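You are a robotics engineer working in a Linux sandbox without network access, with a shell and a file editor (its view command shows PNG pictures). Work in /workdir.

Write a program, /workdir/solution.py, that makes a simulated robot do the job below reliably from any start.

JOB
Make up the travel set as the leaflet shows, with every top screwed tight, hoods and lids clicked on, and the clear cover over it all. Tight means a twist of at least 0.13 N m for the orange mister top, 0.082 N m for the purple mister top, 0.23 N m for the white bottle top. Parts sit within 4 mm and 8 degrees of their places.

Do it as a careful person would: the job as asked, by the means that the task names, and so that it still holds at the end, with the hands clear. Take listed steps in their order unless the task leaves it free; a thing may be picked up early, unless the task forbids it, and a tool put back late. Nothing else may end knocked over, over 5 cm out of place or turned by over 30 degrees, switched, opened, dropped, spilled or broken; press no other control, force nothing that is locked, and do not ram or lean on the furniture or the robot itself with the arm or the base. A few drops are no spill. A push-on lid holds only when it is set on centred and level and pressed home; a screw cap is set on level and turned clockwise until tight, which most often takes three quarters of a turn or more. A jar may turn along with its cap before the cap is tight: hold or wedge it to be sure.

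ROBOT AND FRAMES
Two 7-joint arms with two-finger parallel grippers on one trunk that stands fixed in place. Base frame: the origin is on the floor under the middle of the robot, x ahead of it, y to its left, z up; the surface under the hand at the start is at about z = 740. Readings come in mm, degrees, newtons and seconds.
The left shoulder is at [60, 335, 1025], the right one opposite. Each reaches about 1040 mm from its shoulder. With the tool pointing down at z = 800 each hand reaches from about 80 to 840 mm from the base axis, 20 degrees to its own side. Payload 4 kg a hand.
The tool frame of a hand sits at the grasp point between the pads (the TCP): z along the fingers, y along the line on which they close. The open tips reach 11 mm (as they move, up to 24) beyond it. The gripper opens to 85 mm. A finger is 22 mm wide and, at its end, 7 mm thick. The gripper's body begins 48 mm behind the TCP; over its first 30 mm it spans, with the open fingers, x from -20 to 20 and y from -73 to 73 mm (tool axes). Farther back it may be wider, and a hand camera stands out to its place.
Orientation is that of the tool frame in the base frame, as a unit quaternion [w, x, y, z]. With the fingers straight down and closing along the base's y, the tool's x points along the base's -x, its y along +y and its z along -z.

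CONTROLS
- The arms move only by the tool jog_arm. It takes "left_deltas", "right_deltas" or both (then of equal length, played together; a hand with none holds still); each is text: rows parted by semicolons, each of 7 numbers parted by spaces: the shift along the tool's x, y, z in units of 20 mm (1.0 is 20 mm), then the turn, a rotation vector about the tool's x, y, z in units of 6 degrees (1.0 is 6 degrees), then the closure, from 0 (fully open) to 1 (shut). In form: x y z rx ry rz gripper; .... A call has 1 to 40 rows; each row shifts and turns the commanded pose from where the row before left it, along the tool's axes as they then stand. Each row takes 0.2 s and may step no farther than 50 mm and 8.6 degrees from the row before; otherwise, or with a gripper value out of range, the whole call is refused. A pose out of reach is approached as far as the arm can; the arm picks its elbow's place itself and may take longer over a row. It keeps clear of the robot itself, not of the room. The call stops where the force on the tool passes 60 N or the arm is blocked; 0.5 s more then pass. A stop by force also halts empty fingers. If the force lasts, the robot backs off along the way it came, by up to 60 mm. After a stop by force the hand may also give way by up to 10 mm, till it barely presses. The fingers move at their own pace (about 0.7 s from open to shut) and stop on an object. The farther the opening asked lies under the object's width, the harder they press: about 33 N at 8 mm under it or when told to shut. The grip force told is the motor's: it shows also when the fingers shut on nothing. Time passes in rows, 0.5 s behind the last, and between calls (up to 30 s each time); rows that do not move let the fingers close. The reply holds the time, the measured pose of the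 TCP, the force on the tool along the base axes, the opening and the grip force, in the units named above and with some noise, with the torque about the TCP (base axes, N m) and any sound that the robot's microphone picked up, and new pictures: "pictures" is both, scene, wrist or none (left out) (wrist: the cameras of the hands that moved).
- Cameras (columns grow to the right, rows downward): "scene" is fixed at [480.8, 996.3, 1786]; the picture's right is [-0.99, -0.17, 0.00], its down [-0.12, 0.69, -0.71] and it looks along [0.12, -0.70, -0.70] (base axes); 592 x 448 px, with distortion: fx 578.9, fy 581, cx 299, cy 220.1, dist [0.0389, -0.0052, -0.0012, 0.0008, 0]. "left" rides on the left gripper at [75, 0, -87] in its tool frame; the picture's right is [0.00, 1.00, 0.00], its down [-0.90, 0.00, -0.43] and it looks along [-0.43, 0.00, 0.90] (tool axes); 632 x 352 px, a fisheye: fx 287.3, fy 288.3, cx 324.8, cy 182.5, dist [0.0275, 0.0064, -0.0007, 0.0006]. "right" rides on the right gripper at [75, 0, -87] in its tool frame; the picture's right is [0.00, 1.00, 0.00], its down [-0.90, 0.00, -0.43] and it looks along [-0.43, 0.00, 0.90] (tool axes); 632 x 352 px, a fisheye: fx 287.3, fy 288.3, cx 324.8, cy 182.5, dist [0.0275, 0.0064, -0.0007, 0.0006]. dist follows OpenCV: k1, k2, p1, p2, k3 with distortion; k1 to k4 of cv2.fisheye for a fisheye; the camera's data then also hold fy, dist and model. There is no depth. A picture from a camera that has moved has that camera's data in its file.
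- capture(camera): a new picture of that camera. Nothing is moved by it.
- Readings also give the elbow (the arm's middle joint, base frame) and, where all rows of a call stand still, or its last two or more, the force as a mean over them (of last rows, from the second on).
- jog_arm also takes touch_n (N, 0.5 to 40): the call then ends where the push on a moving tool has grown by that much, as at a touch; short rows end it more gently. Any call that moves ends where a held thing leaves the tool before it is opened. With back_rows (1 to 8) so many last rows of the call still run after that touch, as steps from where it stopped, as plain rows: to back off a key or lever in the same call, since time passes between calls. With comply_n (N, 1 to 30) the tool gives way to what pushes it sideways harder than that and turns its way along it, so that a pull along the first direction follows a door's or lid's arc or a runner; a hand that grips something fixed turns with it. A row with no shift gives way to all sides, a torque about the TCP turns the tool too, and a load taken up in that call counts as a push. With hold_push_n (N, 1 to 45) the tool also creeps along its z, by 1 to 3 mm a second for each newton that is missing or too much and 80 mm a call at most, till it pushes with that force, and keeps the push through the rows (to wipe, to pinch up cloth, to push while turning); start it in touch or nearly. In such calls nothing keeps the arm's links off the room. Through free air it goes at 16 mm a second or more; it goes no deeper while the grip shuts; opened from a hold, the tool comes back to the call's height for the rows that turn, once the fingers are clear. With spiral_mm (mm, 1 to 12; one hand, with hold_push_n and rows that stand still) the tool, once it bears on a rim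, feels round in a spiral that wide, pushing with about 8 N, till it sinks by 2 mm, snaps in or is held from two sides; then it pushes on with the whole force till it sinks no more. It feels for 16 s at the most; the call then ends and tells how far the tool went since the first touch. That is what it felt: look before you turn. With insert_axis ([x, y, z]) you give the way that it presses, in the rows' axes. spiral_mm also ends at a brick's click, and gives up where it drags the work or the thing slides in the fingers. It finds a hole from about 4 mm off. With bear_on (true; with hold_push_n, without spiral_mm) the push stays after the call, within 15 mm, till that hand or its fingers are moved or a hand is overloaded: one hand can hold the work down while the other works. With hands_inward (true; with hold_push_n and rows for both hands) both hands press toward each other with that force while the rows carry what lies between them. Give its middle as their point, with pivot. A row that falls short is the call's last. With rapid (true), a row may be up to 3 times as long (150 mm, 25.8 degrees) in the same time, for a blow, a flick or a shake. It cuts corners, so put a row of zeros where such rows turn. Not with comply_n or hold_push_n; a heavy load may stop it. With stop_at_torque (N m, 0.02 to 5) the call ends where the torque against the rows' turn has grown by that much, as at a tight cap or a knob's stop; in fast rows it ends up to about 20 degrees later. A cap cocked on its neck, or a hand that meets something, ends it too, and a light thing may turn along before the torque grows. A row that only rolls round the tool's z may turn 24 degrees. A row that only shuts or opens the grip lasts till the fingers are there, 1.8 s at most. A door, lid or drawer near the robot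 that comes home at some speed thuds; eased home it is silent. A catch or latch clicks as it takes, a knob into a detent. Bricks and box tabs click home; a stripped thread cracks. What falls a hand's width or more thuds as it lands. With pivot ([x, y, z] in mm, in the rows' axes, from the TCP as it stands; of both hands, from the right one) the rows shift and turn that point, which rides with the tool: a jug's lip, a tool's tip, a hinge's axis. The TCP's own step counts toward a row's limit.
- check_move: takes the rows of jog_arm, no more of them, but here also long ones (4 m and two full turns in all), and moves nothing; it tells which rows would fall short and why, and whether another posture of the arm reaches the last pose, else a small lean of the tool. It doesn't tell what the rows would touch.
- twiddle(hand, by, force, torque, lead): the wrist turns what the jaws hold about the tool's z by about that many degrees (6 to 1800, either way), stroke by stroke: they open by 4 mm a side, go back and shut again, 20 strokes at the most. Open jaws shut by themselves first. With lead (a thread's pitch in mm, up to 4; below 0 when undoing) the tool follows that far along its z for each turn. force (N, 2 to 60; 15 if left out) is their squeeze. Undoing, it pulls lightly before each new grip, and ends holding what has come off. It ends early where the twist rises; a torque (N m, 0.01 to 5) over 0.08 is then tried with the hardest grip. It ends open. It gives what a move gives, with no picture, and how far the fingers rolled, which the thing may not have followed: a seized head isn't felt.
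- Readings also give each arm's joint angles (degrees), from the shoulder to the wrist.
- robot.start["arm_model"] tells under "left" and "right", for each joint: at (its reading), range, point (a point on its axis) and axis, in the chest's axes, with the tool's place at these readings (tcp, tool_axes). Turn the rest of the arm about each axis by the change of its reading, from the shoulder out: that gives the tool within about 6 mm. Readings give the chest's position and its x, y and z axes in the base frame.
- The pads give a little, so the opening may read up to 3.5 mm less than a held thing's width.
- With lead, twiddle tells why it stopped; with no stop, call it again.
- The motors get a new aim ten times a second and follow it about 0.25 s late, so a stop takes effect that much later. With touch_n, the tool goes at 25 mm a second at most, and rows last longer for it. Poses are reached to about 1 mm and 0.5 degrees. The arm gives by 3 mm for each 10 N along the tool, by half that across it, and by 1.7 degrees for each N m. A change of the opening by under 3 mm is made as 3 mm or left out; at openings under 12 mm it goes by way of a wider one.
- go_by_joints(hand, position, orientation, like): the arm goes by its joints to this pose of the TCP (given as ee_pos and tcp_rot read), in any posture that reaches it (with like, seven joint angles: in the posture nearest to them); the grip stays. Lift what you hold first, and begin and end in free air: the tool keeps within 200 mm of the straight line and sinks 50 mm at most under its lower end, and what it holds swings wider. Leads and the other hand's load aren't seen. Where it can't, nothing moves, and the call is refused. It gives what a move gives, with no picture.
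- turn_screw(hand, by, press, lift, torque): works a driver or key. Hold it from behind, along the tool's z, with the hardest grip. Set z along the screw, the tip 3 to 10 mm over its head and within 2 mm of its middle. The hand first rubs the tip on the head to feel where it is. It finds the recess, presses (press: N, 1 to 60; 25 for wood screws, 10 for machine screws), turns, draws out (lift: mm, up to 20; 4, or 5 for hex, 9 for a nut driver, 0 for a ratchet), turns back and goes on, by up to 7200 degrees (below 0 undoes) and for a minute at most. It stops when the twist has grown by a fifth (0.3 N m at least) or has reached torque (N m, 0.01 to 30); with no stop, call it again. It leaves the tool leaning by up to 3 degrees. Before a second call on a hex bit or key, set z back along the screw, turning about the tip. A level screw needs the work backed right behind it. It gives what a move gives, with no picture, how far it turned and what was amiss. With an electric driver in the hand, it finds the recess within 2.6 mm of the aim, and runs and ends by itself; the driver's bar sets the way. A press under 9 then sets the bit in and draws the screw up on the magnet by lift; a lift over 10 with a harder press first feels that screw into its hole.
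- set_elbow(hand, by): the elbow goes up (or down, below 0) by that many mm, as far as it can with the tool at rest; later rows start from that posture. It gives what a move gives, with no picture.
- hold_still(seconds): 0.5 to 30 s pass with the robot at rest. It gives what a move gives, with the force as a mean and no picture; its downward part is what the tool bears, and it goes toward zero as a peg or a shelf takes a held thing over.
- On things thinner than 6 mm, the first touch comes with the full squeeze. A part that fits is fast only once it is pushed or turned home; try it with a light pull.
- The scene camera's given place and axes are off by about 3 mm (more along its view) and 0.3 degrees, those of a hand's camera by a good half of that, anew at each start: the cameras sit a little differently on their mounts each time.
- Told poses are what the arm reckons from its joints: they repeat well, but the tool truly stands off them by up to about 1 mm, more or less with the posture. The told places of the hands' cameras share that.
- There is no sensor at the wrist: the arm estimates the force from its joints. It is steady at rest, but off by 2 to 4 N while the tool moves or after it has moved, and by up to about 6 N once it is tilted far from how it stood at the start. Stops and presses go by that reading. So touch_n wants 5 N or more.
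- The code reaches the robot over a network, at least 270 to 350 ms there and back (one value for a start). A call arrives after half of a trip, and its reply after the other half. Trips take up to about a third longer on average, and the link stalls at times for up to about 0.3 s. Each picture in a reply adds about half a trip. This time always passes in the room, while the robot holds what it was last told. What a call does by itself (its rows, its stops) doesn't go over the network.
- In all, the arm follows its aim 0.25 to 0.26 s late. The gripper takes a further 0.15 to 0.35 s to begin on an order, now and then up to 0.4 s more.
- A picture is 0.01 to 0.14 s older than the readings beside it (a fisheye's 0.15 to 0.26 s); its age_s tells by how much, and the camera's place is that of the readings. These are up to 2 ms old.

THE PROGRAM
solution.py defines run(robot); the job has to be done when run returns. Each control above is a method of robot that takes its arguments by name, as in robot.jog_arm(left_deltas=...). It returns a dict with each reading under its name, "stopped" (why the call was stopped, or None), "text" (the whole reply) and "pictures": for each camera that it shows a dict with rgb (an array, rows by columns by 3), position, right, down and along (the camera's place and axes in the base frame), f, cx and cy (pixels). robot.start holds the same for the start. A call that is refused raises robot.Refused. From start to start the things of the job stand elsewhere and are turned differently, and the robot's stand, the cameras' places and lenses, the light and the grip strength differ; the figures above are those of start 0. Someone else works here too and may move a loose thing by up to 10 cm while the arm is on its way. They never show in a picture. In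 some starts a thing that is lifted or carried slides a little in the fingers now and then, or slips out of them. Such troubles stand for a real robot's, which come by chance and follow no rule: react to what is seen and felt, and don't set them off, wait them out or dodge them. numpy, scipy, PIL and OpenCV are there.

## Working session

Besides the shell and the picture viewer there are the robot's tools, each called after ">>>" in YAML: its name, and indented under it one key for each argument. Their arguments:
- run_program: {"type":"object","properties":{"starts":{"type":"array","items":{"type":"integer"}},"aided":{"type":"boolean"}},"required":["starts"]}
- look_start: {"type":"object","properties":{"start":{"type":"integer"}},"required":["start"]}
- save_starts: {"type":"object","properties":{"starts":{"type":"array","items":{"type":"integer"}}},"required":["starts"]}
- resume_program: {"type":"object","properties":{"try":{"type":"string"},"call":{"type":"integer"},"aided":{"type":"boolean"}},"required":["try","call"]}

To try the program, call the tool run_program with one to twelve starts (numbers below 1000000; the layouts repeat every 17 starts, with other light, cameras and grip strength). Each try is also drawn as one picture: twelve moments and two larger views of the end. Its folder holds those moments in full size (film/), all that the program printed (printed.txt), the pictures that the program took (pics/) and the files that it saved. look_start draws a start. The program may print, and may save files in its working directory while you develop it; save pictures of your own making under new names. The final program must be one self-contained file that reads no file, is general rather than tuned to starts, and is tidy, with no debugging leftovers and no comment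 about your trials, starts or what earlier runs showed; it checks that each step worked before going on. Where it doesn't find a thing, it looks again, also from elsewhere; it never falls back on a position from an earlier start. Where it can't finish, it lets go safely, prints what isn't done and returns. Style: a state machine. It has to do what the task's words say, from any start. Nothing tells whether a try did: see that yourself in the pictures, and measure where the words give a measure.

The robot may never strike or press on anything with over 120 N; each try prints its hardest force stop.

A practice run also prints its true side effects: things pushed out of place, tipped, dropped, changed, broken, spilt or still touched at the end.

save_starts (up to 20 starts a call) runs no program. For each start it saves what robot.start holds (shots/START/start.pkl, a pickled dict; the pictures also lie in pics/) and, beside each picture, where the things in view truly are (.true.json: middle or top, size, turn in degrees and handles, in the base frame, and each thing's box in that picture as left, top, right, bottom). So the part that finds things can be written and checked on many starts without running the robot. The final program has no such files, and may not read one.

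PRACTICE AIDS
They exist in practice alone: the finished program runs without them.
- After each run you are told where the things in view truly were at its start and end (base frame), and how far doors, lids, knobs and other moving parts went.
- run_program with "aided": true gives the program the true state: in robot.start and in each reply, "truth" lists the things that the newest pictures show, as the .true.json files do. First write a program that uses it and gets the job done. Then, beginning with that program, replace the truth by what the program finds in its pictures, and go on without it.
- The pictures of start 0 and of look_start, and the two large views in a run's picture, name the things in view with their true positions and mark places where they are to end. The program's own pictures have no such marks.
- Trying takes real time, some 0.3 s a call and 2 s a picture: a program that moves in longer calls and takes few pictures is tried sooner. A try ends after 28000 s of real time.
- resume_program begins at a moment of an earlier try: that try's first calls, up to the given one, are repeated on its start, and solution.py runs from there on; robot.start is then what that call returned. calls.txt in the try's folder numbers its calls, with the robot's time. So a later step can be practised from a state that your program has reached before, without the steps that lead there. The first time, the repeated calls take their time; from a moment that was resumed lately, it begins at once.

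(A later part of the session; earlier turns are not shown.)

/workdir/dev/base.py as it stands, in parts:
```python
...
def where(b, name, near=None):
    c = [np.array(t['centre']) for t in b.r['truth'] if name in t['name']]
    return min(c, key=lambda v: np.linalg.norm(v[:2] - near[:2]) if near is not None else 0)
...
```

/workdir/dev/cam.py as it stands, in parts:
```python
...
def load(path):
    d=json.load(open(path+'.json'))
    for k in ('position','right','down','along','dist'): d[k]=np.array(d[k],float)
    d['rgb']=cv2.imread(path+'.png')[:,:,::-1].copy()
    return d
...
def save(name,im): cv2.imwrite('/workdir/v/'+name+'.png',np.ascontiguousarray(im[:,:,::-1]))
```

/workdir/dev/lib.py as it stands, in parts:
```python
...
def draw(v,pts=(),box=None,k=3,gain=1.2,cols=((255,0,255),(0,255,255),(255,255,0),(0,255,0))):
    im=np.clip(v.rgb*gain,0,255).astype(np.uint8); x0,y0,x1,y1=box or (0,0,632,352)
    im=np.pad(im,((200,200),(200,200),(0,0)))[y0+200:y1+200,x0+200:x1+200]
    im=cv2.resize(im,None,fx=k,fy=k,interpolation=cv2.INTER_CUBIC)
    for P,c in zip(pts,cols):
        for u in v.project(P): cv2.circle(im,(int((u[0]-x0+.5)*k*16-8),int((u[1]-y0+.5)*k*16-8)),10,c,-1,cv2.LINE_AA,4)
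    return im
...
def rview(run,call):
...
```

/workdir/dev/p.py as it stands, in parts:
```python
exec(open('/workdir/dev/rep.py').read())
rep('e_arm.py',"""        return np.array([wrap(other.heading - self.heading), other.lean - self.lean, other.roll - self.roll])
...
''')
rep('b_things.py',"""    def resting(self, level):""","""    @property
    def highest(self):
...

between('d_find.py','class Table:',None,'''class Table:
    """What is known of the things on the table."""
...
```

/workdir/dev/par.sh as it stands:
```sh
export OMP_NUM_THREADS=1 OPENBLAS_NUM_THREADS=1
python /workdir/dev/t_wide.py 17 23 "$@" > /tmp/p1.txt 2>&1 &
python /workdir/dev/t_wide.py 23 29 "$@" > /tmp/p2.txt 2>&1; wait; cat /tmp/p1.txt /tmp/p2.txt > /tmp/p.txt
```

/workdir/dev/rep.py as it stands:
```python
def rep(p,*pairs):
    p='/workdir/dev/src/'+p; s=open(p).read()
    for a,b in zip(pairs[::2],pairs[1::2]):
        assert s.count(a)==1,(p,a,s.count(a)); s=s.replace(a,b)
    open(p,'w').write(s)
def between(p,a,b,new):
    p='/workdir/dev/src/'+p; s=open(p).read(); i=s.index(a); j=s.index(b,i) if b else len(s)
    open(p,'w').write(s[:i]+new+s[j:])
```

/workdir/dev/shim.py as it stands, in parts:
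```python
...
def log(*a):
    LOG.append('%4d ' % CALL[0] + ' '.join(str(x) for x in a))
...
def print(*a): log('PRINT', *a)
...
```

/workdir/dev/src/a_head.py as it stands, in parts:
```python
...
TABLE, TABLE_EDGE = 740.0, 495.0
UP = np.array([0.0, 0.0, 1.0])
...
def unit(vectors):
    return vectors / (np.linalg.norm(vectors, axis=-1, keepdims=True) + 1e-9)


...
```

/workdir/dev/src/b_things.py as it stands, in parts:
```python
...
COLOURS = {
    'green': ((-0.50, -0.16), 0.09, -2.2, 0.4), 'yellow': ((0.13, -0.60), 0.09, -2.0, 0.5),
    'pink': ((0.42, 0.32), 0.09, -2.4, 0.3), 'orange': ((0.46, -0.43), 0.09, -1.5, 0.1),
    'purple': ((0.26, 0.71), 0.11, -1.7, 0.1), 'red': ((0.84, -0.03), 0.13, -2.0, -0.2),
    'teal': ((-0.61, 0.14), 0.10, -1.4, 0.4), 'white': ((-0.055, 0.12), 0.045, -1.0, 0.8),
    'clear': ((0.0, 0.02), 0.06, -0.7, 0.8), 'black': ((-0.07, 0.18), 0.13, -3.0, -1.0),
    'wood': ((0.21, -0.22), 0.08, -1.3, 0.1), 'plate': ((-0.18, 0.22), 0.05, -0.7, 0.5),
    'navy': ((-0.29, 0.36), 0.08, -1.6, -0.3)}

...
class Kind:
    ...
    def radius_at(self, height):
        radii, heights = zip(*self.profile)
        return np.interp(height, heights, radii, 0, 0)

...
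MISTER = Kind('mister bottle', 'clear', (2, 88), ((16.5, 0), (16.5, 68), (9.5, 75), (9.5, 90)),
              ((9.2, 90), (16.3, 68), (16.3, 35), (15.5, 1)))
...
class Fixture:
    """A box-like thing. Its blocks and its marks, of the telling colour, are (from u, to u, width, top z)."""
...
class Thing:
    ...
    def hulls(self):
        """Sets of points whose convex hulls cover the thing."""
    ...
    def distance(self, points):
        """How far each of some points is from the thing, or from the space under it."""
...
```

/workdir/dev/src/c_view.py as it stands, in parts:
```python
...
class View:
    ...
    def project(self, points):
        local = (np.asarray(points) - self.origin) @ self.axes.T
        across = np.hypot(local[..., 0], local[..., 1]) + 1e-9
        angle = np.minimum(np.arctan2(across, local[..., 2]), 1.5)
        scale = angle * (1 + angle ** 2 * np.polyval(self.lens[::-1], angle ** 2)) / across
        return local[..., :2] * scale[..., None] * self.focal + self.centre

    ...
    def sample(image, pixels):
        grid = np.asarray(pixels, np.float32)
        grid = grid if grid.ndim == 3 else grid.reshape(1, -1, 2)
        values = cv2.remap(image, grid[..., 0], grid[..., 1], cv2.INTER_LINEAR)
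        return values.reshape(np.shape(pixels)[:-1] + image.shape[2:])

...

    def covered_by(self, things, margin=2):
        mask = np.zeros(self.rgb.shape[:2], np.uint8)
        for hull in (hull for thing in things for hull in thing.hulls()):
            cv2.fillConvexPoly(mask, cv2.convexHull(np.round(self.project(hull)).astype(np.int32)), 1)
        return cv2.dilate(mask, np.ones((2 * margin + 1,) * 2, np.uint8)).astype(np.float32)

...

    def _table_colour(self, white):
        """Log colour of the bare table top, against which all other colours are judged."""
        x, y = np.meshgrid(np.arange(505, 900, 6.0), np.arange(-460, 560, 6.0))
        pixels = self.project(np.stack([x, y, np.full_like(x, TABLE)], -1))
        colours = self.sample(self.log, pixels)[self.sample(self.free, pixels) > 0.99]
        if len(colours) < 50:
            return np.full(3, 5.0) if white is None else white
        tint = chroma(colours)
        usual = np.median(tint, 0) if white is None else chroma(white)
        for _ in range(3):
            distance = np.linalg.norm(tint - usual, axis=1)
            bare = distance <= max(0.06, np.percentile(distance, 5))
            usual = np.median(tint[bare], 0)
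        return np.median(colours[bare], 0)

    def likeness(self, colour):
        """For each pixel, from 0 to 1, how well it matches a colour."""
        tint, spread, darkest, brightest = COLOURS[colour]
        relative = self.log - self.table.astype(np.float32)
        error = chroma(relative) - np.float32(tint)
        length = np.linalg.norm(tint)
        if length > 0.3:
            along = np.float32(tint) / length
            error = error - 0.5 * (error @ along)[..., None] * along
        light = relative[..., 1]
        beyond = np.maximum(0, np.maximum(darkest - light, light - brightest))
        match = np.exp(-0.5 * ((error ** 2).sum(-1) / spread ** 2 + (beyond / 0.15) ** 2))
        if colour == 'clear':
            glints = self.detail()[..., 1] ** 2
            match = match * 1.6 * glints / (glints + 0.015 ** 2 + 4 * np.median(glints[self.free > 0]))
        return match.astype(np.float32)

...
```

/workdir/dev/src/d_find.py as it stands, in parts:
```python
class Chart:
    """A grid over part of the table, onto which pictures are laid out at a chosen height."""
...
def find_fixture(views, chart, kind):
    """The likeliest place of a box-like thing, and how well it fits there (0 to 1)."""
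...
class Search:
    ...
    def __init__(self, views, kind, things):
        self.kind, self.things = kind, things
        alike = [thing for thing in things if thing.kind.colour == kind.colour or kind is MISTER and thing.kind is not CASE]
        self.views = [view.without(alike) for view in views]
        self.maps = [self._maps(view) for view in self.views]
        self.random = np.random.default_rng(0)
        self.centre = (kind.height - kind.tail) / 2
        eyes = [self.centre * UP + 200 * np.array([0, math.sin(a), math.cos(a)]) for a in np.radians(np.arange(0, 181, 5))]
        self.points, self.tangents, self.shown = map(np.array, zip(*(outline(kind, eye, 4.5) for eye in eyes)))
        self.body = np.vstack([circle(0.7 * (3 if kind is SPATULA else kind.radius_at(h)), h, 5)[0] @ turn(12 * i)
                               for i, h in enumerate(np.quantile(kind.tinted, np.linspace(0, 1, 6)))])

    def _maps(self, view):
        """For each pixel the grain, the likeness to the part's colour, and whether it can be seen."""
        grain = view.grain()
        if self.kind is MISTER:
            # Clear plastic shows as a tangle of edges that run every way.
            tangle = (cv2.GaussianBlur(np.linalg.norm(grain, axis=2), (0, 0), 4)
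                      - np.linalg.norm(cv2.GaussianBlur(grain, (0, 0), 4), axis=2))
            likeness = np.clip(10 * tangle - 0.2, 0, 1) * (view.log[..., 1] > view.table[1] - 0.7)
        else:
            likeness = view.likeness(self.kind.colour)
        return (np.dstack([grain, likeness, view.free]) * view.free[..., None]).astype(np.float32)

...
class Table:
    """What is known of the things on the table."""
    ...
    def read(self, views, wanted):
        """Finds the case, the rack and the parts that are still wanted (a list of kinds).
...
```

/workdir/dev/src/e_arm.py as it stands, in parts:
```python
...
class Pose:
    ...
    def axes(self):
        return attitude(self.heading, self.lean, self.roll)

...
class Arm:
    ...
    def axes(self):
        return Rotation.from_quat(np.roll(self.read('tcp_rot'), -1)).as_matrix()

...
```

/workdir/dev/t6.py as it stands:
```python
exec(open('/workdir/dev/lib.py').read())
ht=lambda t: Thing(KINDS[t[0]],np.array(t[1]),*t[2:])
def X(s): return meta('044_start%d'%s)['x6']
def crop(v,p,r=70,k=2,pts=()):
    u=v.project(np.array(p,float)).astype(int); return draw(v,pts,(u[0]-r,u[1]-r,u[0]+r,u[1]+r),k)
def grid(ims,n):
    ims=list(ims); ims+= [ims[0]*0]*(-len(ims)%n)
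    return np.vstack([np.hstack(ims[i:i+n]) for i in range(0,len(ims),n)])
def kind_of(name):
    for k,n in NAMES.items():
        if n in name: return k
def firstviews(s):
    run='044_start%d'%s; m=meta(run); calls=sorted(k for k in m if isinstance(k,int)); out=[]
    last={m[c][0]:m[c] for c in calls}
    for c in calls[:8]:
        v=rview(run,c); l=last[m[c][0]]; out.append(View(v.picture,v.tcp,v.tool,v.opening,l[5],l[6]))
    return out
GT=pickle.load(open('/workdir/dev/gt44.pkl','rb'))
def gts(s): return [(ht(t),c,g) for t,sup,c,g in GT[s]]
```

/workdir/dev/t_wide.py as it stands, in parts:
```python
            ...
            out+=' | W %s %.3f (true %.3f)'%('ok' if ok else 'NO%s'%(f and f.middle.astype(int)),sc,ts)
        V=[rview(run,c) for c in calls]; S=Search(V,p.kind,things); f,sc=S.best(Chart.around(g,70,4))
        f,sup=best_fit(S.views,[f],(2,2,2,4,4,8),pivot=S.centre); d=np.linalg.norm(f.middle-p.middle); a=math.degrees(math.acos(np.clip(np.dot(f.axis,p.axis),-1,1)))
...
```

View /workdir/v/a.png

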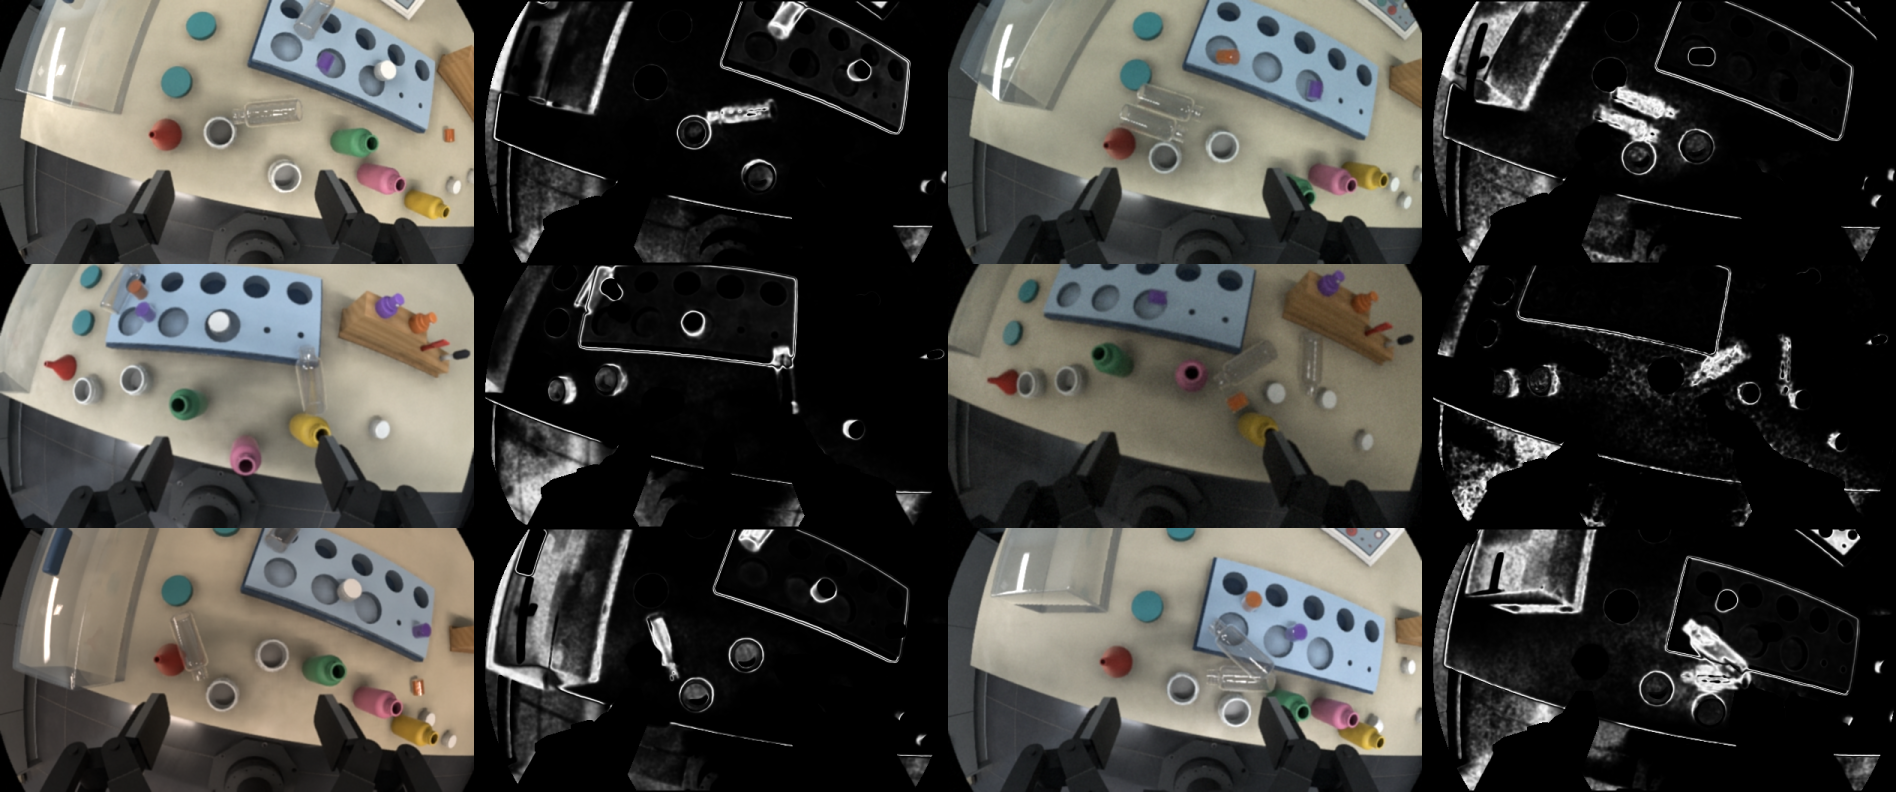

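```bash
cd /workdir; cp -r dev/src dev/src_v3; cat dev/rep.py; python - <<'EOF'
exec(open('/workdir/dev/rep.py').read())
rep('b_things.py',"""    'navy': ((-0.29, 0.36), 0.08, -1.6, -0.3)}""","""    'navy': ((-0.29, 0.36), 0.08, -1.6, -0.3),
    'veiled table': ((-0.022, 0.056), 0.022, -0.55, -0.15), 'veiled plate': ((-0.10, 0.165), 0.033, -0.85, -0.05)}""")
rep('c_view.py',"""    def likeness(self, colour):
        \"\"\"For each pixel, from 0 to 1, how well it matches a colour.\"\"\"
        tint, spread, darkest, brightest = COLOURS[colour]
        relative = self.log - self.table.astype(np.float32)
""","""    def likeness(self, colour):
        \"\"\"For each pixel, from 0 to 1, how well it matches a colour.\"\"\"
        tint, spread, darkest, brightest = COLOURS[colour]
        relative = self.log - self.table.astype(np.float32)
        if spread < 0.04:
            relative = cv2.GaussianBlur(relative, (0, 0), 1.3)
""")
rep('d_find.py',"""            # Clear plastic shows as a tangle of edges that run every way.
            tangle = (cv2.GaussianBlur(np.linalg.norm(grain, axis=2), (0, 0), 4)
                      - np.linalg.norm(cv2.GaussianBlur(grain, (0, 0), 4), axis=2))
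            likeness = np.clip(10 * tangle - 0.2, 0, 1) * (view.log[..., 1] > view.table[1] - 0.7)
""","""            # Clear plastic lays a grey veil over what is behind it.
            likeness = np.maximum(view.likeness('veiled table'), view.likeness('veiled plate'))
""")
EOF
time bash dev/par.sh bottle one; cat /tmp/p.txt
```

```text
def rep(p,*pairs):
    p='/workdir/dev/src/'+p; s=open(p).read()
    for a,b in zip(pairs[::2],pairs[1::2]):
        assert s.count(a)==1,(p,a,s.count(a)); s=s.replace(a,b)
    open(p,'w').write(s)
def between(p,a,b,new):
    p='/workdir/dev/src/'+p; s=open(p).read(); i=s.index(a); j=s.index(b,i) if b else len(s)
    open(p,'w').write(s[:i]+new+s[j:])
17 mister z758 t 89 | W NO[847 -50 871] 0.137 (true 0.089) | C ok 0.098 s0.46 | false 0.058 s0.27 11s
17 mister z787 t 90 | W ok 0.129 (true 0.122) | C ok 0.134 s0.40 | false 0.146 s0.42 11s
18 mister z786 t 91 | W ok 0.135 (true 0.124) | C ok 0.149 s0.47 | false 0.071 s0.26 10s
18 mister z787 t 87 | W ok 0.134 (true 0.146) | C ok 0.137 s0.42 | false 0.071 s0.29 10s
19 mister z786 t 88 | W NO[583 409 794] 0.192 (true 0.139) | C ok 0.139 s0.42 | false 0.092 s0.43 10s
19 mister z786 t 81 | W NO[582 415 798] 0.196 (true 0.136) | C NO d32 a89 0.118 s0.26 | false 0.099 s0.37 10s
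20 mister z786 t 89 | W NO[ 909 -171  785] 0.147 (true 0.098) | C ok 0.142 s0.39 | false 0.092 s0.20 10s
20 mister z786 t 90 | W ok 0.149 (true 0.128) | C ok 0.143 s0.37 | false 0.089 s0.34 10s
21 mister z755 t 90 | W NO[ 900 -183  788] 0.144 (true 0.034) | C NO d40 a80 0.105 s0.27 | false 0.055 s0.29 12s
21 mister z756 t 89 | W NO[ 899 -183  788] 0.143 (true 0.050) | C NO d36 a99 0.100 s0.27 | false 0.080 s0.19 14s
22 mister z757 t 91 | W NO[905  15 824] 0.132 (true 0.073) | C NO d36 a104 0.077 s0.25 | false 0.110 s0.36 13s
22 mister z786 t 89 | W NO[764 171 850] 0.145 (true 0.112) | C NO d19 a168 0.123 s0.37 | false 0.078 s0.22 14s
23 mister z785 t 96 | W ok 0.127 (true 0.103) | C NO d12 a100 0.143 s0.40 | false 0.101 s0.44 11s
23 mister z772 t 62 | W NO[ 908 -234  787] 0.112 (true 0.094) | C ok 0.109 s0.36 | false 0.097 s0.24 10s
24 mister z756 t 90 | W NO[ 494 -358  822] 0.092 (true 0.007) | C NO d38 a87 0.165 s0.46 | false 0.045 s0.18 10s
24 mister z766 t 90 | W NO[720 287 772] 0.117 (true 0.110) | C NO d8 a11 0.160 s0.38 | false 0.084 s0.40 10s
25 mister z786 t 89 | W ok 0.157 (true 0.090) | C NO d33 a93 0.172 s0.41 | false 0.095 s0.41 10s
25 mister z786 t 90 | W ok 0.131 (true 0.110) | C NO d36 a102 0.128 s0.33 | false 0.072 s0.33 10s
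26 mister z756 t 89 | W ok 0.154 (true 0.052) | C NO d50 a56 0.145 s0.34 | false 0.103 s0.33 10s
26 mister z786 t 88 | W ok 0.142 (true 0.102) | C NO d19 a176 0.143 s0.45 | false 0.076 s0.20 10s
27 mister z756 t 91 | W NO[871 -49 866] 0.128 (true 0.089) | C ok 0.113 s0.41 | false 0.109 s0.25 12s
27 mister z786 t 89 | W ok 0.155 (true 0.153) | C ok 0.133 s0.43 | false 0.121 s0.17 13s
28 mister z756 t 89 | W NO[494 484 819] 0.105 (true 0.074) | C ok 0.108 s0.37 | false 0.053 s0.27 13s
28 mister z757 t 89 | W NO[496 485 826] 0.105 (true 0.030) | C NO d75 a133 0.069 s0.33 | false 0.071 s0.17 14s
real	2m17.104s
user	4m28.095s
sys	0m3.157s
```

```bash
cd /workdir; cat > /tmp/s2.py <<'EOF'
P=dict(halo=1.0,pe=1.0,pc=1.0,ring=False,e0=0.0)
for a in sys.argv:
    if '=' in a: P[a.split('=')[0]]=eval(a.split('=')[1])
if not P['ring']:
    _o=outline; M2=replace(MISTER,rings=((9.2,90),(16.3,68),(15.5,1)))
    def outline(kind,eye,pitch=1.6):
        if kind is MISTER:
            r=kind.rings; object.__setattr__(kind,'rings',M2.rings)
            try: return _o(kind,eye,pitch)
            finally: object.__setattr__(kind,'rings',r)
        return _o(kind,eye,pitch)
class Search(Search):
    def __init__(self, views, kind, things):
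        super().__init__(views, kind, things)
        hs=np.quantile(kind.tinted,np.linspace(0,1,8))
        self.halo=np.array([(side*(kind.radius_at(h)+4),0,h) for h in hs for side in (-1,1)])
        self.tops=[(t,t.highest) for t in things]
    def parts(self, middles, axes, blur):
        edges = colours = weights = 0.0
        for view, maps in zip(self.views, self.maps):
            eye = view.origin - middles
            weight = (eye[:, 2] ** 2 / (eye ** 2).sum(1)) ** 2
            if weight.max()<0.03: continue
            maps = cv2.GaussianBlur(maps, (0, 0), blur)
            index = np.rint(np.degrees(np.arccos((unit(eye) * axes).sum(1))) / 5).astype(int)
            across = unit(np.cross(axes, eye))
            frames, feet = np.stack([-across, np.cross(across, axes), axes], 1), (middles - self.centre * axes)[:, None]
            points, shown = feet + self.points[index] @ frames, self.shown[index]
            pixels = view.project(points)
            u, v = np.moveaxis(unit(view.project(points + 0.2 * self.tangents[index] @ frames) - pixels), -1, 0)
            seen, inside, outside = view.sample(maps, pixels), *(view.sample(maps, view.project(feet + p @ frames)).mean(1) for p in (self.body,self.halo))
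            agreement = np.clip(2.5 * blur * ((v * v - u * u) * seen[..., 0] - 2 * u * v * seen[..., 1]), -0.3, 1)
            edges = edges + weight * (agreement * shown).sum(1) / (0.5 * shown.sum(1) + 0.5 * self.shown.sum(1).mean())
            colours = colours + weight * (inside[:,2]-P['halo']*(outside[:,2]+0.5*(1-outside[:,3])*inside[:,2]))
            weights = weights + weight * inside[:, 3]
        return np.maximum(edges, 0)/(weights+0.3), np.maximum(colours,0)/(weights+0.3)
    def scores(self, middles, axes, blur):
        e,c=self.parts(middles,axes,blur); return (e+P['e0'])**P['pe']*c**P['pc']
    def support(self, places):
        ground=places*(1,1,0)+TABLE*UP
        return np.max([np.full(len(places),TABLE)]+[np.where(t.distance(ground)<8,z,TABLE) for t,z in self.tops],0)
    def grounded(self, middles, axes):
        radii, heights = np.array(self.kind.profile).T
        lowest = middles[:,2]+((heights - self.centre) * axes[:, 2:] - radii * np.hypot(axes[:, :1], axes[:, 1:2])).min(1)
        return middles + (np.clip(lowest,TABLE-1,self.support(middles)+2)-lowest)[:, None] * UP
EOF
time bash dev/par.sh bottle one /tmp/s2.py; cat /tmp/p.txt
```

```text
17 mister z758 t 89 | W NO[882 -45 787] 0.063 (true 0.057) | C ok 0.071 s0.56 | false 0.011 s0.26 14s
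17 mister z787 t 90 | W ok 0.108 (true 0.103) | C ok 0.118 s0.45 | false 0.045 s0.40 13s
18 mister z786 t 91 | W ok 0.089 (true 0.079) | C ok 0.125 s0.54 | false 0.015 s0.26 13s
18 mister z787 t 87 | W ok 0.121 (true 0.125) | C ok 0.126 s0.48 | false 0.017 s0.28 13s
19 mister z786 t 88 | W ok 0.116 (true 0.113) | C ok 0.115 s0.47 | false 0.024 s0.43 13s
19 mister z786 t 81 | W ok 0.113 (true 0.108) | C ok 0.134 s0.50 | false 0.018 s0.28 13s
20 mister z786 t 89 | W ok 0.098 (true 0.092) | C ok 0.128 s0.43 | false 0.008 s0.18 13s
20 mister z786 t 90 | W ok 0.117 (true 0.104) | C ok 0.124 s0.39 | false 0.007 s0.14 13s
21 mister z755 t 90 | W NO[ 899 -183  789] 0.075 (true 0.020) | C ok 0.027 s0.43 | false 0.012 s0.21 13s
21 mister z756 t 89 | W NO[ 899 -183  788] 0.075 (true 0.030) | C NO d21 a177 0.043 s0.39 | false 0.011 s0.23 14s
22 mister z757 t 91 | W NO[599 254 783] 0.042 (true 0.036) | C ok 0.040 s0.46 | false 0.013 s0.21 13s
22 mister z786 t 89 | W ok 0.102 (true 0.090) | C ok 0.106 s0.43 | false 0.019 s0.26 13s
23 mister z785 t 96 | W ok 0.080 (true 0.075) | C ok 0.085 s0.46 | false 0.029 s0.44 14s
23 mister z772 t 62 | W NO[869 -38 788] 0.037 (true 0.041) | C ok 0.044 s0.40 | false 0.033 s0.23 13s
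24 mister z756 t 90 | W NO[744  25 793] 0.021 (true 0.003) | C NO d7 a19 0.034 s0.33 | false 0.014 s0.26 13s
24 mister z766 t 90 | W ok 0.051 (true 0.043) | C ok 0.073 s0.38 | false 0.014 s0.22 14s
25 mister z786 t 89 | W ok 0.065 (true 0.061) | C ok 0.093 s0.51 | false 0.012 s0.28 13s
25 mister z786 t 90 | W ok 0.082 (true 0.077) | C NO d21 a180 0.095 s0.53 | false 0.020 s0.24 13s
26 mister z756 t 89 | W NO[856 -76 788] 0.056 (true 0.029) | C ok 0.066 s0.46 | false 0.023 s0.42 13s
26 mister z786 t 88 | W ok 0.086 (true 0.072) | C ok 0.113 s0.53 | false 0.016 s0.20 13s
27 mister z756 t 91 | W ok 0.056 (true 0.053) | C ok 0.078 s0.48 | false 0.011 s0.32 13s
27 mister z786 t 89 | W ok 0.142 (true 0.142) | C ok 0.118 s0.48 | false 0.035 s0.24 13s
28 mister z756 t 89 | W ok 0.049 (true 0.046) | C ok 0.070 s0.42 | false 0.018 s0.38 13s
28 mister z757 t 89 | W NO[483 464 788] 0.035 (true 0.017) | C ok 0.032 s0.33 | false 0.011 s0.27 13s
real	2m42.666s
user	5m16.591s
sys	0m2.011s
```

```bash
cd /workdir; python - <<'EOF'
import json,glob
for s in range(17):
    seen={}
    for f in glob.glob('shots/%d/**/*.true.json'%s,recursive=True):
        d=json.load(open(f)); d=d if isinstance(d,list) else d.get('things',d)
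        for t in d:
            if 'leaf' in t['name'] or 'travel case'==t['name']: seen[t['name']]={k:v for k,v in t.items() if k not in('box','name')}
    print(s,seen)
EOF
```

```text
0 {'travel case': {'centre': [733.0, 34.0, 755.0], 'size': [312.0, 136.0, 30.0], 'yaw': -96.0, 'tilt': 0, 'foot_top_z': [740.0, 770.0]}}
1 {'travel case': {'centre': [713.0, 46.0, 755.0], 'size': [312.0, 136.0, 30.0], 'yaw': -96.0, 'tilt': 0, 'foot_top_z': [740.0, 770.0]}}
2 {'travel case': {'centre': [730.0, 35.0, 755.0], 'size': [312.0, 136.0, 30.0], 'yaw': -82.0, 'tilt': 0, 'foot_top_z': [740.0, 770.0]}}
3 {'travel case': {'centre': [731.0, 25.0, 755.0], 'size': [312.0, 136.0, 30.0], 'yaw': -87.0, 'tilt': 0, 'foot_top_z': [740.0, 770.0]}}
4 {'travel case': {'centre': [721.0, 49.0, 755.0], 'size': [312.0, 136.0, 30.0], 'yaw': -97.0, 'tilt': 0, 'foot_top_z': [740.0, 770.0]}}
5 {'travel case': {'centre': [729.0, 42.0, 755.0], 'size': [312.0, 136.0, 30.0], 'yaw': -96.0, 'tilt': 0, 'foot_top_z': [740.0, 770.0]}}
6 {'travel case': {'centre': [703.0, 32.0, 755.0], 'size': [312.0, 136.0, 30.0], 'yaw': -85.0, 'tilt': 0, 'foot_top_z': [740.0, 770.0]}}
7 {'travel case': {'centre': [737.0, 54.0, 755.0], 'size': [312.0, 136.0, 30.0], 'yaw': -99.0, 'tilt': 0, 'foot_top_z': [740.0, 770.0]}}
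8 {'travel case': {'centre': [673.0, 38.0, 755.0], 'size': [312.0, 136.0, 30.0], 'yaw': -91.0, 'tilt': 0, 'foot_top_z': [740.0, 770.0]}}
9 {'travel case': {'centre': [668.0, 26.0, 755.0], 'size': [312.0, 136.0, 30.0], 'yaw': -91.0, 'tilt': 0, 'foot_top_z': [740.0, 770.0]}}
10 {'travel case': {'centre': [708.0, 54.0, 755.0], 'size': [312.0, 136.0, 30.0], 'yaw': -77.0, 'tilt': 0, 'foot_top_z': [740.0, 770.0]}}
11 {'travel case': {'centre': [730.0, 60.0, 755.0], 'size': [312.0, 136.0, 30.0], 'yaw': -92.0, 'tilt': 0, 'foot_top_z': [740.0, 770.0]}}
12 {'travel case': {'centre': [722.0, 63.0, 755.0], 'size': [312.0, 136.0, 30.0], 'yaw': -92.0, 'tilt': 0, 'foot_top_z': [740.0, 770.0]}}
13 {'travel case': {'centre': [710.0, 42.0, 755.0], 'size': [312.0, 136.0, 30.0], 'yaw': -75.0, 'tilt': 0, 'foot_top_z': [740.0, 770.0]}}
14 {'travel case': {'centre': [681.0, 53.0, 755.0], 'size': [312.0, 136.0, 30.0], 'yaw': -89.0, 'tilt': 0, 'foot_top_z': [740.0, 770.0]}}
15 {'travel case': {'centre': [733.0, 24.0, 755.0], 'size': [312.0, 136.0, 30.0], 'yaw': -91.0, 'tilt': 0, 'foot_top_z': [740.0, 770.0]}}
16 {'travel case': {'centre': [723.0, 38.0, 755.0], 'size': [312.0, 136.0, 30.0], 'yaw': -86.0, 'tilt': 0, 'foot_top_z': [740.0, 770.0]}}
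```

View /workdir/start0/pics/000_scene.png

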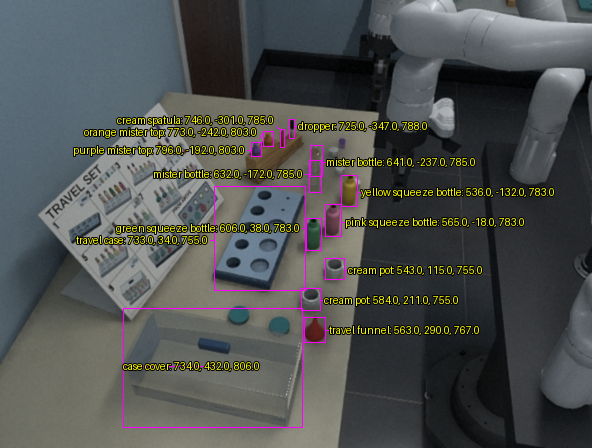

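```bash
cd /workdir; cat > /tmp/a.py <<'EOF'
exec(open('/workdir/dev/t6.py').read())
ims=[]; C=Chart((640,-330),(1100,400),2)
for s in range(17,29):
    V=firstviews(s); tot=0; w=0
    for v in V:
        px=C.pixels(v,742); ww=C.weight(v,742)*v.sample(v.free,px); tot=tot+ww[...,None]*v.sample(v.rgb/np.exp(v.table)*170,px); w=w+ww
    im=np.clip(tot/(w[...,None]+1e-3),0,255).astype(np.uint8)
    im[::50]=(255,0,0); im[:,5::50]=(255,0,0)
    ims.append(im)
save('a',grid(ims,6))
EOF
python /tmp/a.py; cat start0/pics/000_scene.json
```

```text
{"position": [480.8, 996.3, 1786.0], "right": [-0.9859, -0.1672, 0.0], "down": [-0.1178, 0.6945, -0.7098], "along": [0.1187, -0.6998, -0.7044], "f": 578.9, "cx": 299.0, "cy": 220.1, "fy": 581.0, "dist": [0.0389, -0.0052, -0.0012, 0.0008, 0], "model": "radial", "age_s": 0.076}
```

View /workdir/v/a.png

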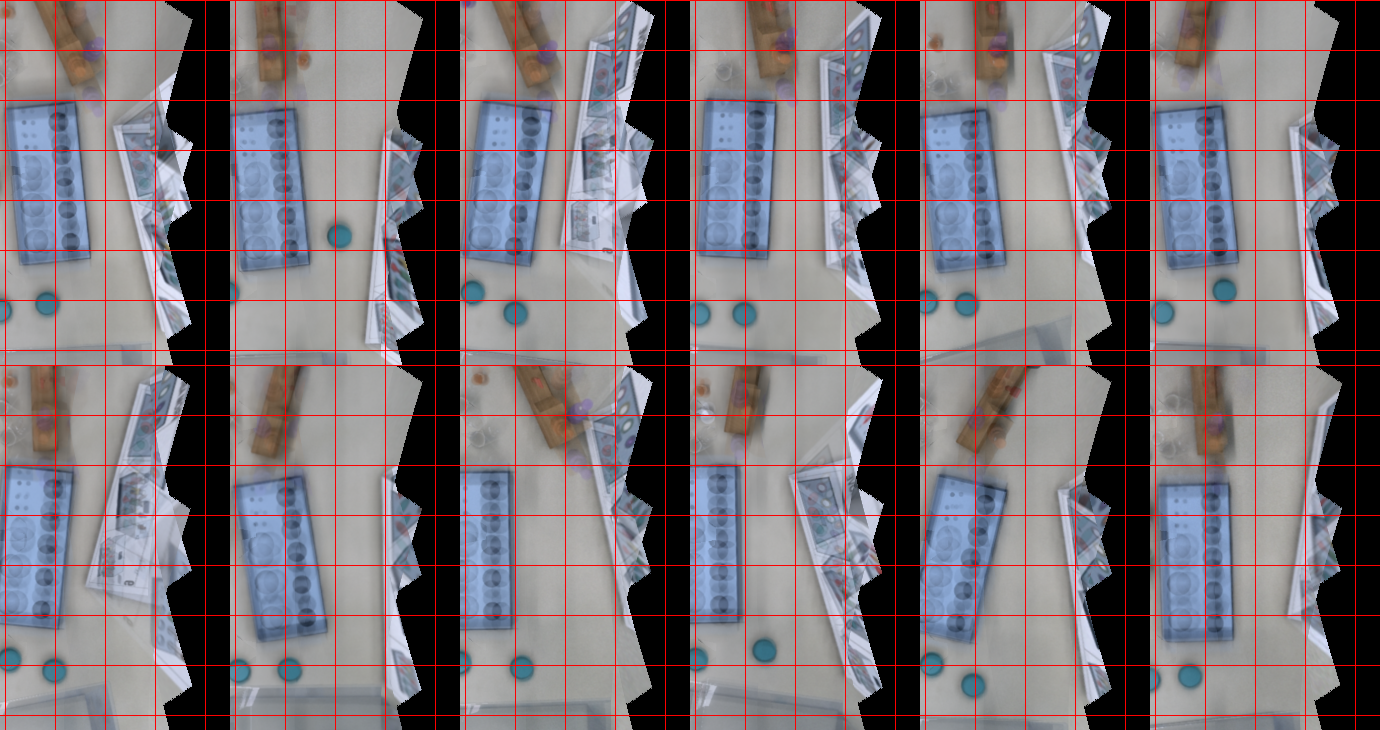

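```bash
cd /workdir; cat > /tmp/a.py <<'EOF'
exec(open('/workdir/dev/t6.py').read())
c=json.load(open('start0/pics/000_scene.json')); o=np.array(c['position'])
ray=lambda u,v: unit(np.array(c['along'])+(u-c['cx'])/c['f']*np.array(c['right'])+(v-c['cy'])/c['f']*np.array(c['down']))
A,B=[o+r*(740-o[2])/r[2] for r in (ray(131,317),ray(223,185))]; print(A,B,np.linalg.norm(A-B)); e=unit(B-A)
for p,q in ((A,(38,215)),(B,(163,102))):
    r=ray(*q); print(o+r*((p-o)@e)/(r@e)-p)
LEAFLET=Fixture('leaflet','white',((0,25,430,775),(25,60,430,820),(60,180,430,960)),((0,40,420,745),))
ims=[]; C=Chart((640,-330),(1100,400),2)
for s in range(17,29):
    V=firstviews(s); tot=0; w=0
    L,sc=find_fixture(V,Table.WHOLE,LEAFLET); print(s,L.xy,L.yaw,round(sc,2))
    v=V[2]; im=draw(v,k=1); im[v.covered_by([L])>0]//=2
    ims.append(cv2.resize(im[:200],None,fx=0.7,fy=0.7,interpolation=cv2.INTER_AREA))
save('a',grid(ims,4))
EOF
python /tmp/a.py
```

```text
[970.12 316.48 740.  ] [ 884.54 -142.37  740.  ] 466.7606524637283
[142.87 -26.65 263.78]
[139.79 -26.07 233.51]
17 [783 493] 87.0 0.28
18 [918 175] 0.0 0.36
19 [918  58] 0.0 0.39
20 [903  -8] -3.0 0.33
21 [750 490] 75.0 0.32
22 [669 526] -87.0 0.35
23 [918  49] 0.0 0.37
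24 [750 478] 87.0 0.23
25 [750 481] 87.0 0.27
26 [753 508] -81.0 0.37
27 [744 547] -90.0 0.31
28 [768 505] 84.0 0.31
```

View /workdir/v/a.png

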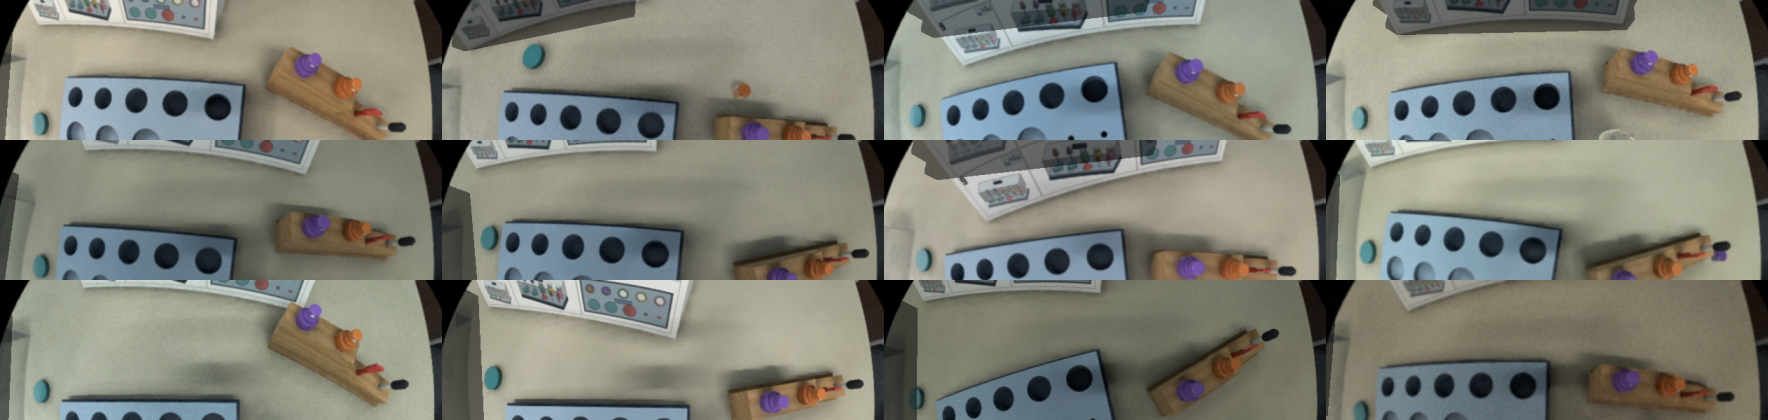

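```bash
cd /workdir; cat > /tmp/a.py <<'EOF'
exec(open('/workdir/dev/t6.py').read())
COLOURS['paper']=((-0.05,0.12),0.05,-0.15,0.9)
def leaflet(v):
    mask=np.zeros(v.free.shape,np.uint8)
    for c in cv2.findContours((v.likeness('paper')*v.free>0.5).astype(np.uint8),cv2.RETR_EXTERNAL,cv2.CHAIN_APPROX_SIMPLE)[0]:
        if np.all(np.sort(cv2.minAreaRect(c)[1])>(25,110)): cv2.fillConvexPoly(mask,cv2.convexHull(c),1)
    return cv2.dilate(mask,np.ones((7,7),np.uint8))
ims=[]
for s in range(17,29):
    V=firstviews(s); x=X(s)
    for v in (V[2],V[6],rview('044_start%d'%s,x['close'][1][3][2])):
        im=draw(v,k=1); m=leaflet(v)>0; im[m]=im[m]//2+np.uint8([100,0,0])
        ims.append(cv2.resize(im,None,fx=0.45,fy=0.45,interpolation=cv2.INTER_AREA))
save('a',grid(ims,6))
EOF
python /tmp/a.py
```

```text
(no output)
```

View /workdir/v/a.png

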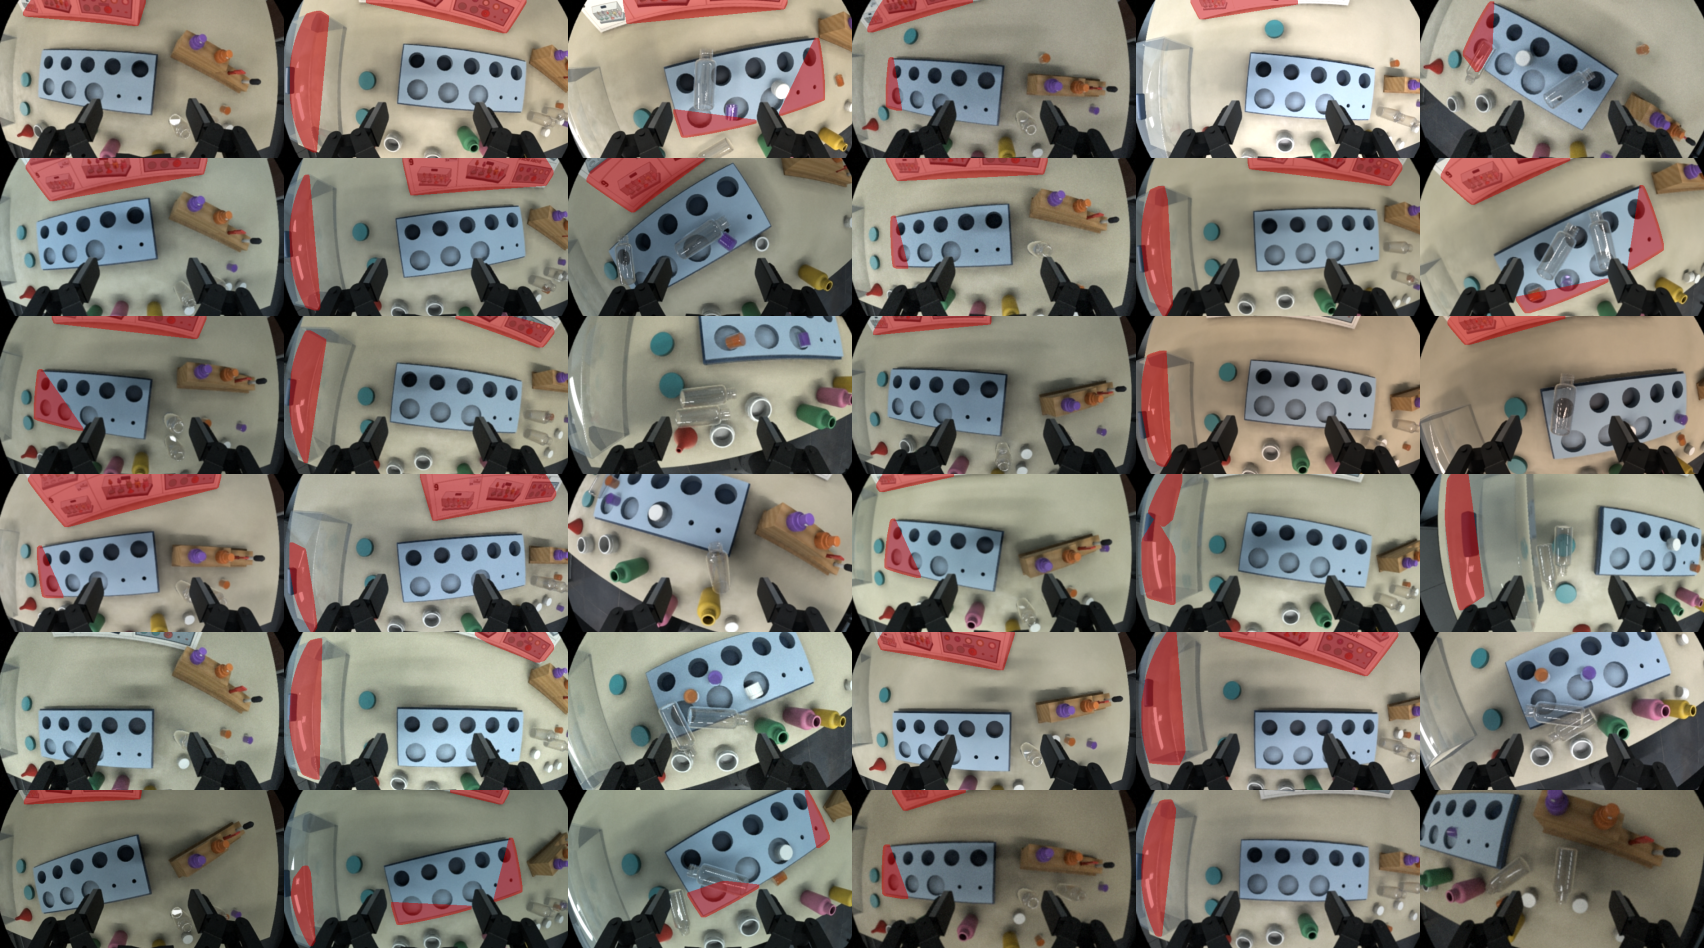

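```bash
cd /workdir; python - <<'EOF'
exec(open('/workdir/dev/rep.py').read())
rep('b_things.py',"""    'navy': ((-0.29, 0.36), 0.08, -1.6, -0.3),
""","""    'navy': ((-0.29, 0.36), 0.08, -1.6, -0.3), 'paper': ((-0.045, 0.11), 0.055, -0.15, 0.9),
""")
rep('c_view.py',"""    def _table_colour(self, white):""","""    def without_leaflet(self):
        \"\"\"The same view, blind where a wide sheet of paper comes into it from the far side.\"\"\"
        paper = cv2.morphologyEx(np.uint8(self.likeness('paper') > 0.5), cv2.MORPH_OPEN, np.ones((3, 3), np.uint8))
        mask = np.zeros_like(paper)
        for border in cv2.findContours(paper, cv2.RETR_EXTERNAL, cv2.CHAIN_APPROX_SIMPLE)[0]:
            if border[..., 1].min() < 3 and max(cv2.minAreaRect(border)[1]) > 90:
                cv2.fillConvexPoly(mask, cv2.convexHull(border), 1)
        return self._blind(mask, 3)

    def _table_colour(self, white):""")
between('c_view.py','    def covered_by(','    def without_leaflet','''    def _blind(self, mask, margin):
        view = copy.copy(self)
        view.free = self.free * (1 - cv2.dilate(mask, np.ones((2 * margin + 1,) * 2, np.uint8)))
        return view

    def without(self, things, margin=2):
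        """The same view, blind where some things stand."""
        mask = np.zeros(self.rgb.shape[:2], np.uint8)
        for hull in (hull for thing in things for hull in thing.hulls()):
            cv2.fillConvexPoly(mask, cv2.convexHull(np.round(self.project(hull)).astype(np.int32)), 1)
        return self._blind(mask, margin)

''')
rep('d_find.py',"self.views = [view.without(alike) for view in views]","self.views = [view.without(alike).without_leaflet() for view in views]")
EOF
grep -n covered_by dev/src/*.py dev/shim.py
sed -i 's/^        V=\[rview(run,c) for c in calls\]; S=Search/        if "wide" in sys.argv: print(out,flush=True); continue\n&/' dev/t_wide.py
time bash dev/par.sh bottle wide /tmp/s2.py; cat /tmp/p.txt
```

```text
17 mister z758 t 89 | W ok 0.057 (true 0.057) | W ok 0.052 (true 0.052)
17 mister z787 t 90 | W ok 0.107 (true 0.103) | W ok 0.081 (true 0.088)
18 mister z786 t 91 | W ok 0.089 (true 0.079) | W ok 0.084 (true 0.083)
18 mister z787 t 87 | W ok 0.121 (true 0.125) | W ok 0.107 (true 0.099)
19 mister z786 t 88 | W ok 0.112 (true 0.112) | W ok 0.079 (true 0.078)
19 mister z786 t 81 | W ok 0.113 (true 0.108) | W ok 0.111 (true 0.112)
20 mister z786 t 89 | W ok 0.099 (true 0.092) | W ok 0.118 (true 0.099)
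20 mister z786 t 90 | W ok 0.117 (true 0.104) | W ok 0.134 (true 0.125)
21 mister z755 t 90 | W NO[590 224 787] 0.034 (true 0.020) | W ok 0.021 (true 0.015)
21 mister z756 t 89 | W NO[611 200 785] 0.040 (true 0.030) | W ok 0.018 (true 0.017)
22 mister z757 t 91 | W NO[600 254 785] 0.042 (true 0.036) | W NO[706  61 816] 0.060 (true 0.026)
22 mister z786 t 89 | W ok 0.103 (true 0.090) | W ok 0.084 (true 0.085)
23 mister z785 t 96 | W ok 0.081 (true 0.075) | W ok 0.072 (true 0.067)
23 mister z772 t 62 | W ok 0.045 (true 0.041) | W ok 0.040 (true 0.039)
24 mister z756 t 90 | W NO[741  26 794] 0.020 (true 0.003) | W NO[706 314 788] 0.051 (true 0.019)
24 mister z766 t 90 | W ok 0.028 (true 0.042) | W NO[774 273 785] 0.070 (true 0.027)
25 mister z786 t 89 | W ok 0.062 (true 0.061) | W ok 0.066 (true 0.069)
25 mister z786 t 90 | W ok 0.082 (true 0.077) | W ok 0.080 (true 0.071)
26 mister z756 t 89 | W ok 0.044 (true 0.029) | W ok 0.053 (true 0.049)
26 mister z786 t 88 | W ok 0.085 (true 0.072) | W ok 0.089 (true 0.071)
27 mister z756 t 91 | W ok 0.055 (true 0.053) | W ok 0.040 (true 0.031)
27 mister z786 t 89 | W ok 0.142 (true 0.142) | W ok 0.127 (true 0.129)
28 mister z756 t 89 | W ok 0.049 (true 0.046) | W ok 0.056 (true 0.056)
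28 mister z757 t 89 | W NO[484 464 788] 0.035 (true 0.017) | W ok 0.020 (true 0.022)
real	2m41.840s
user	5m16.766s
sys	0m2.898s
```

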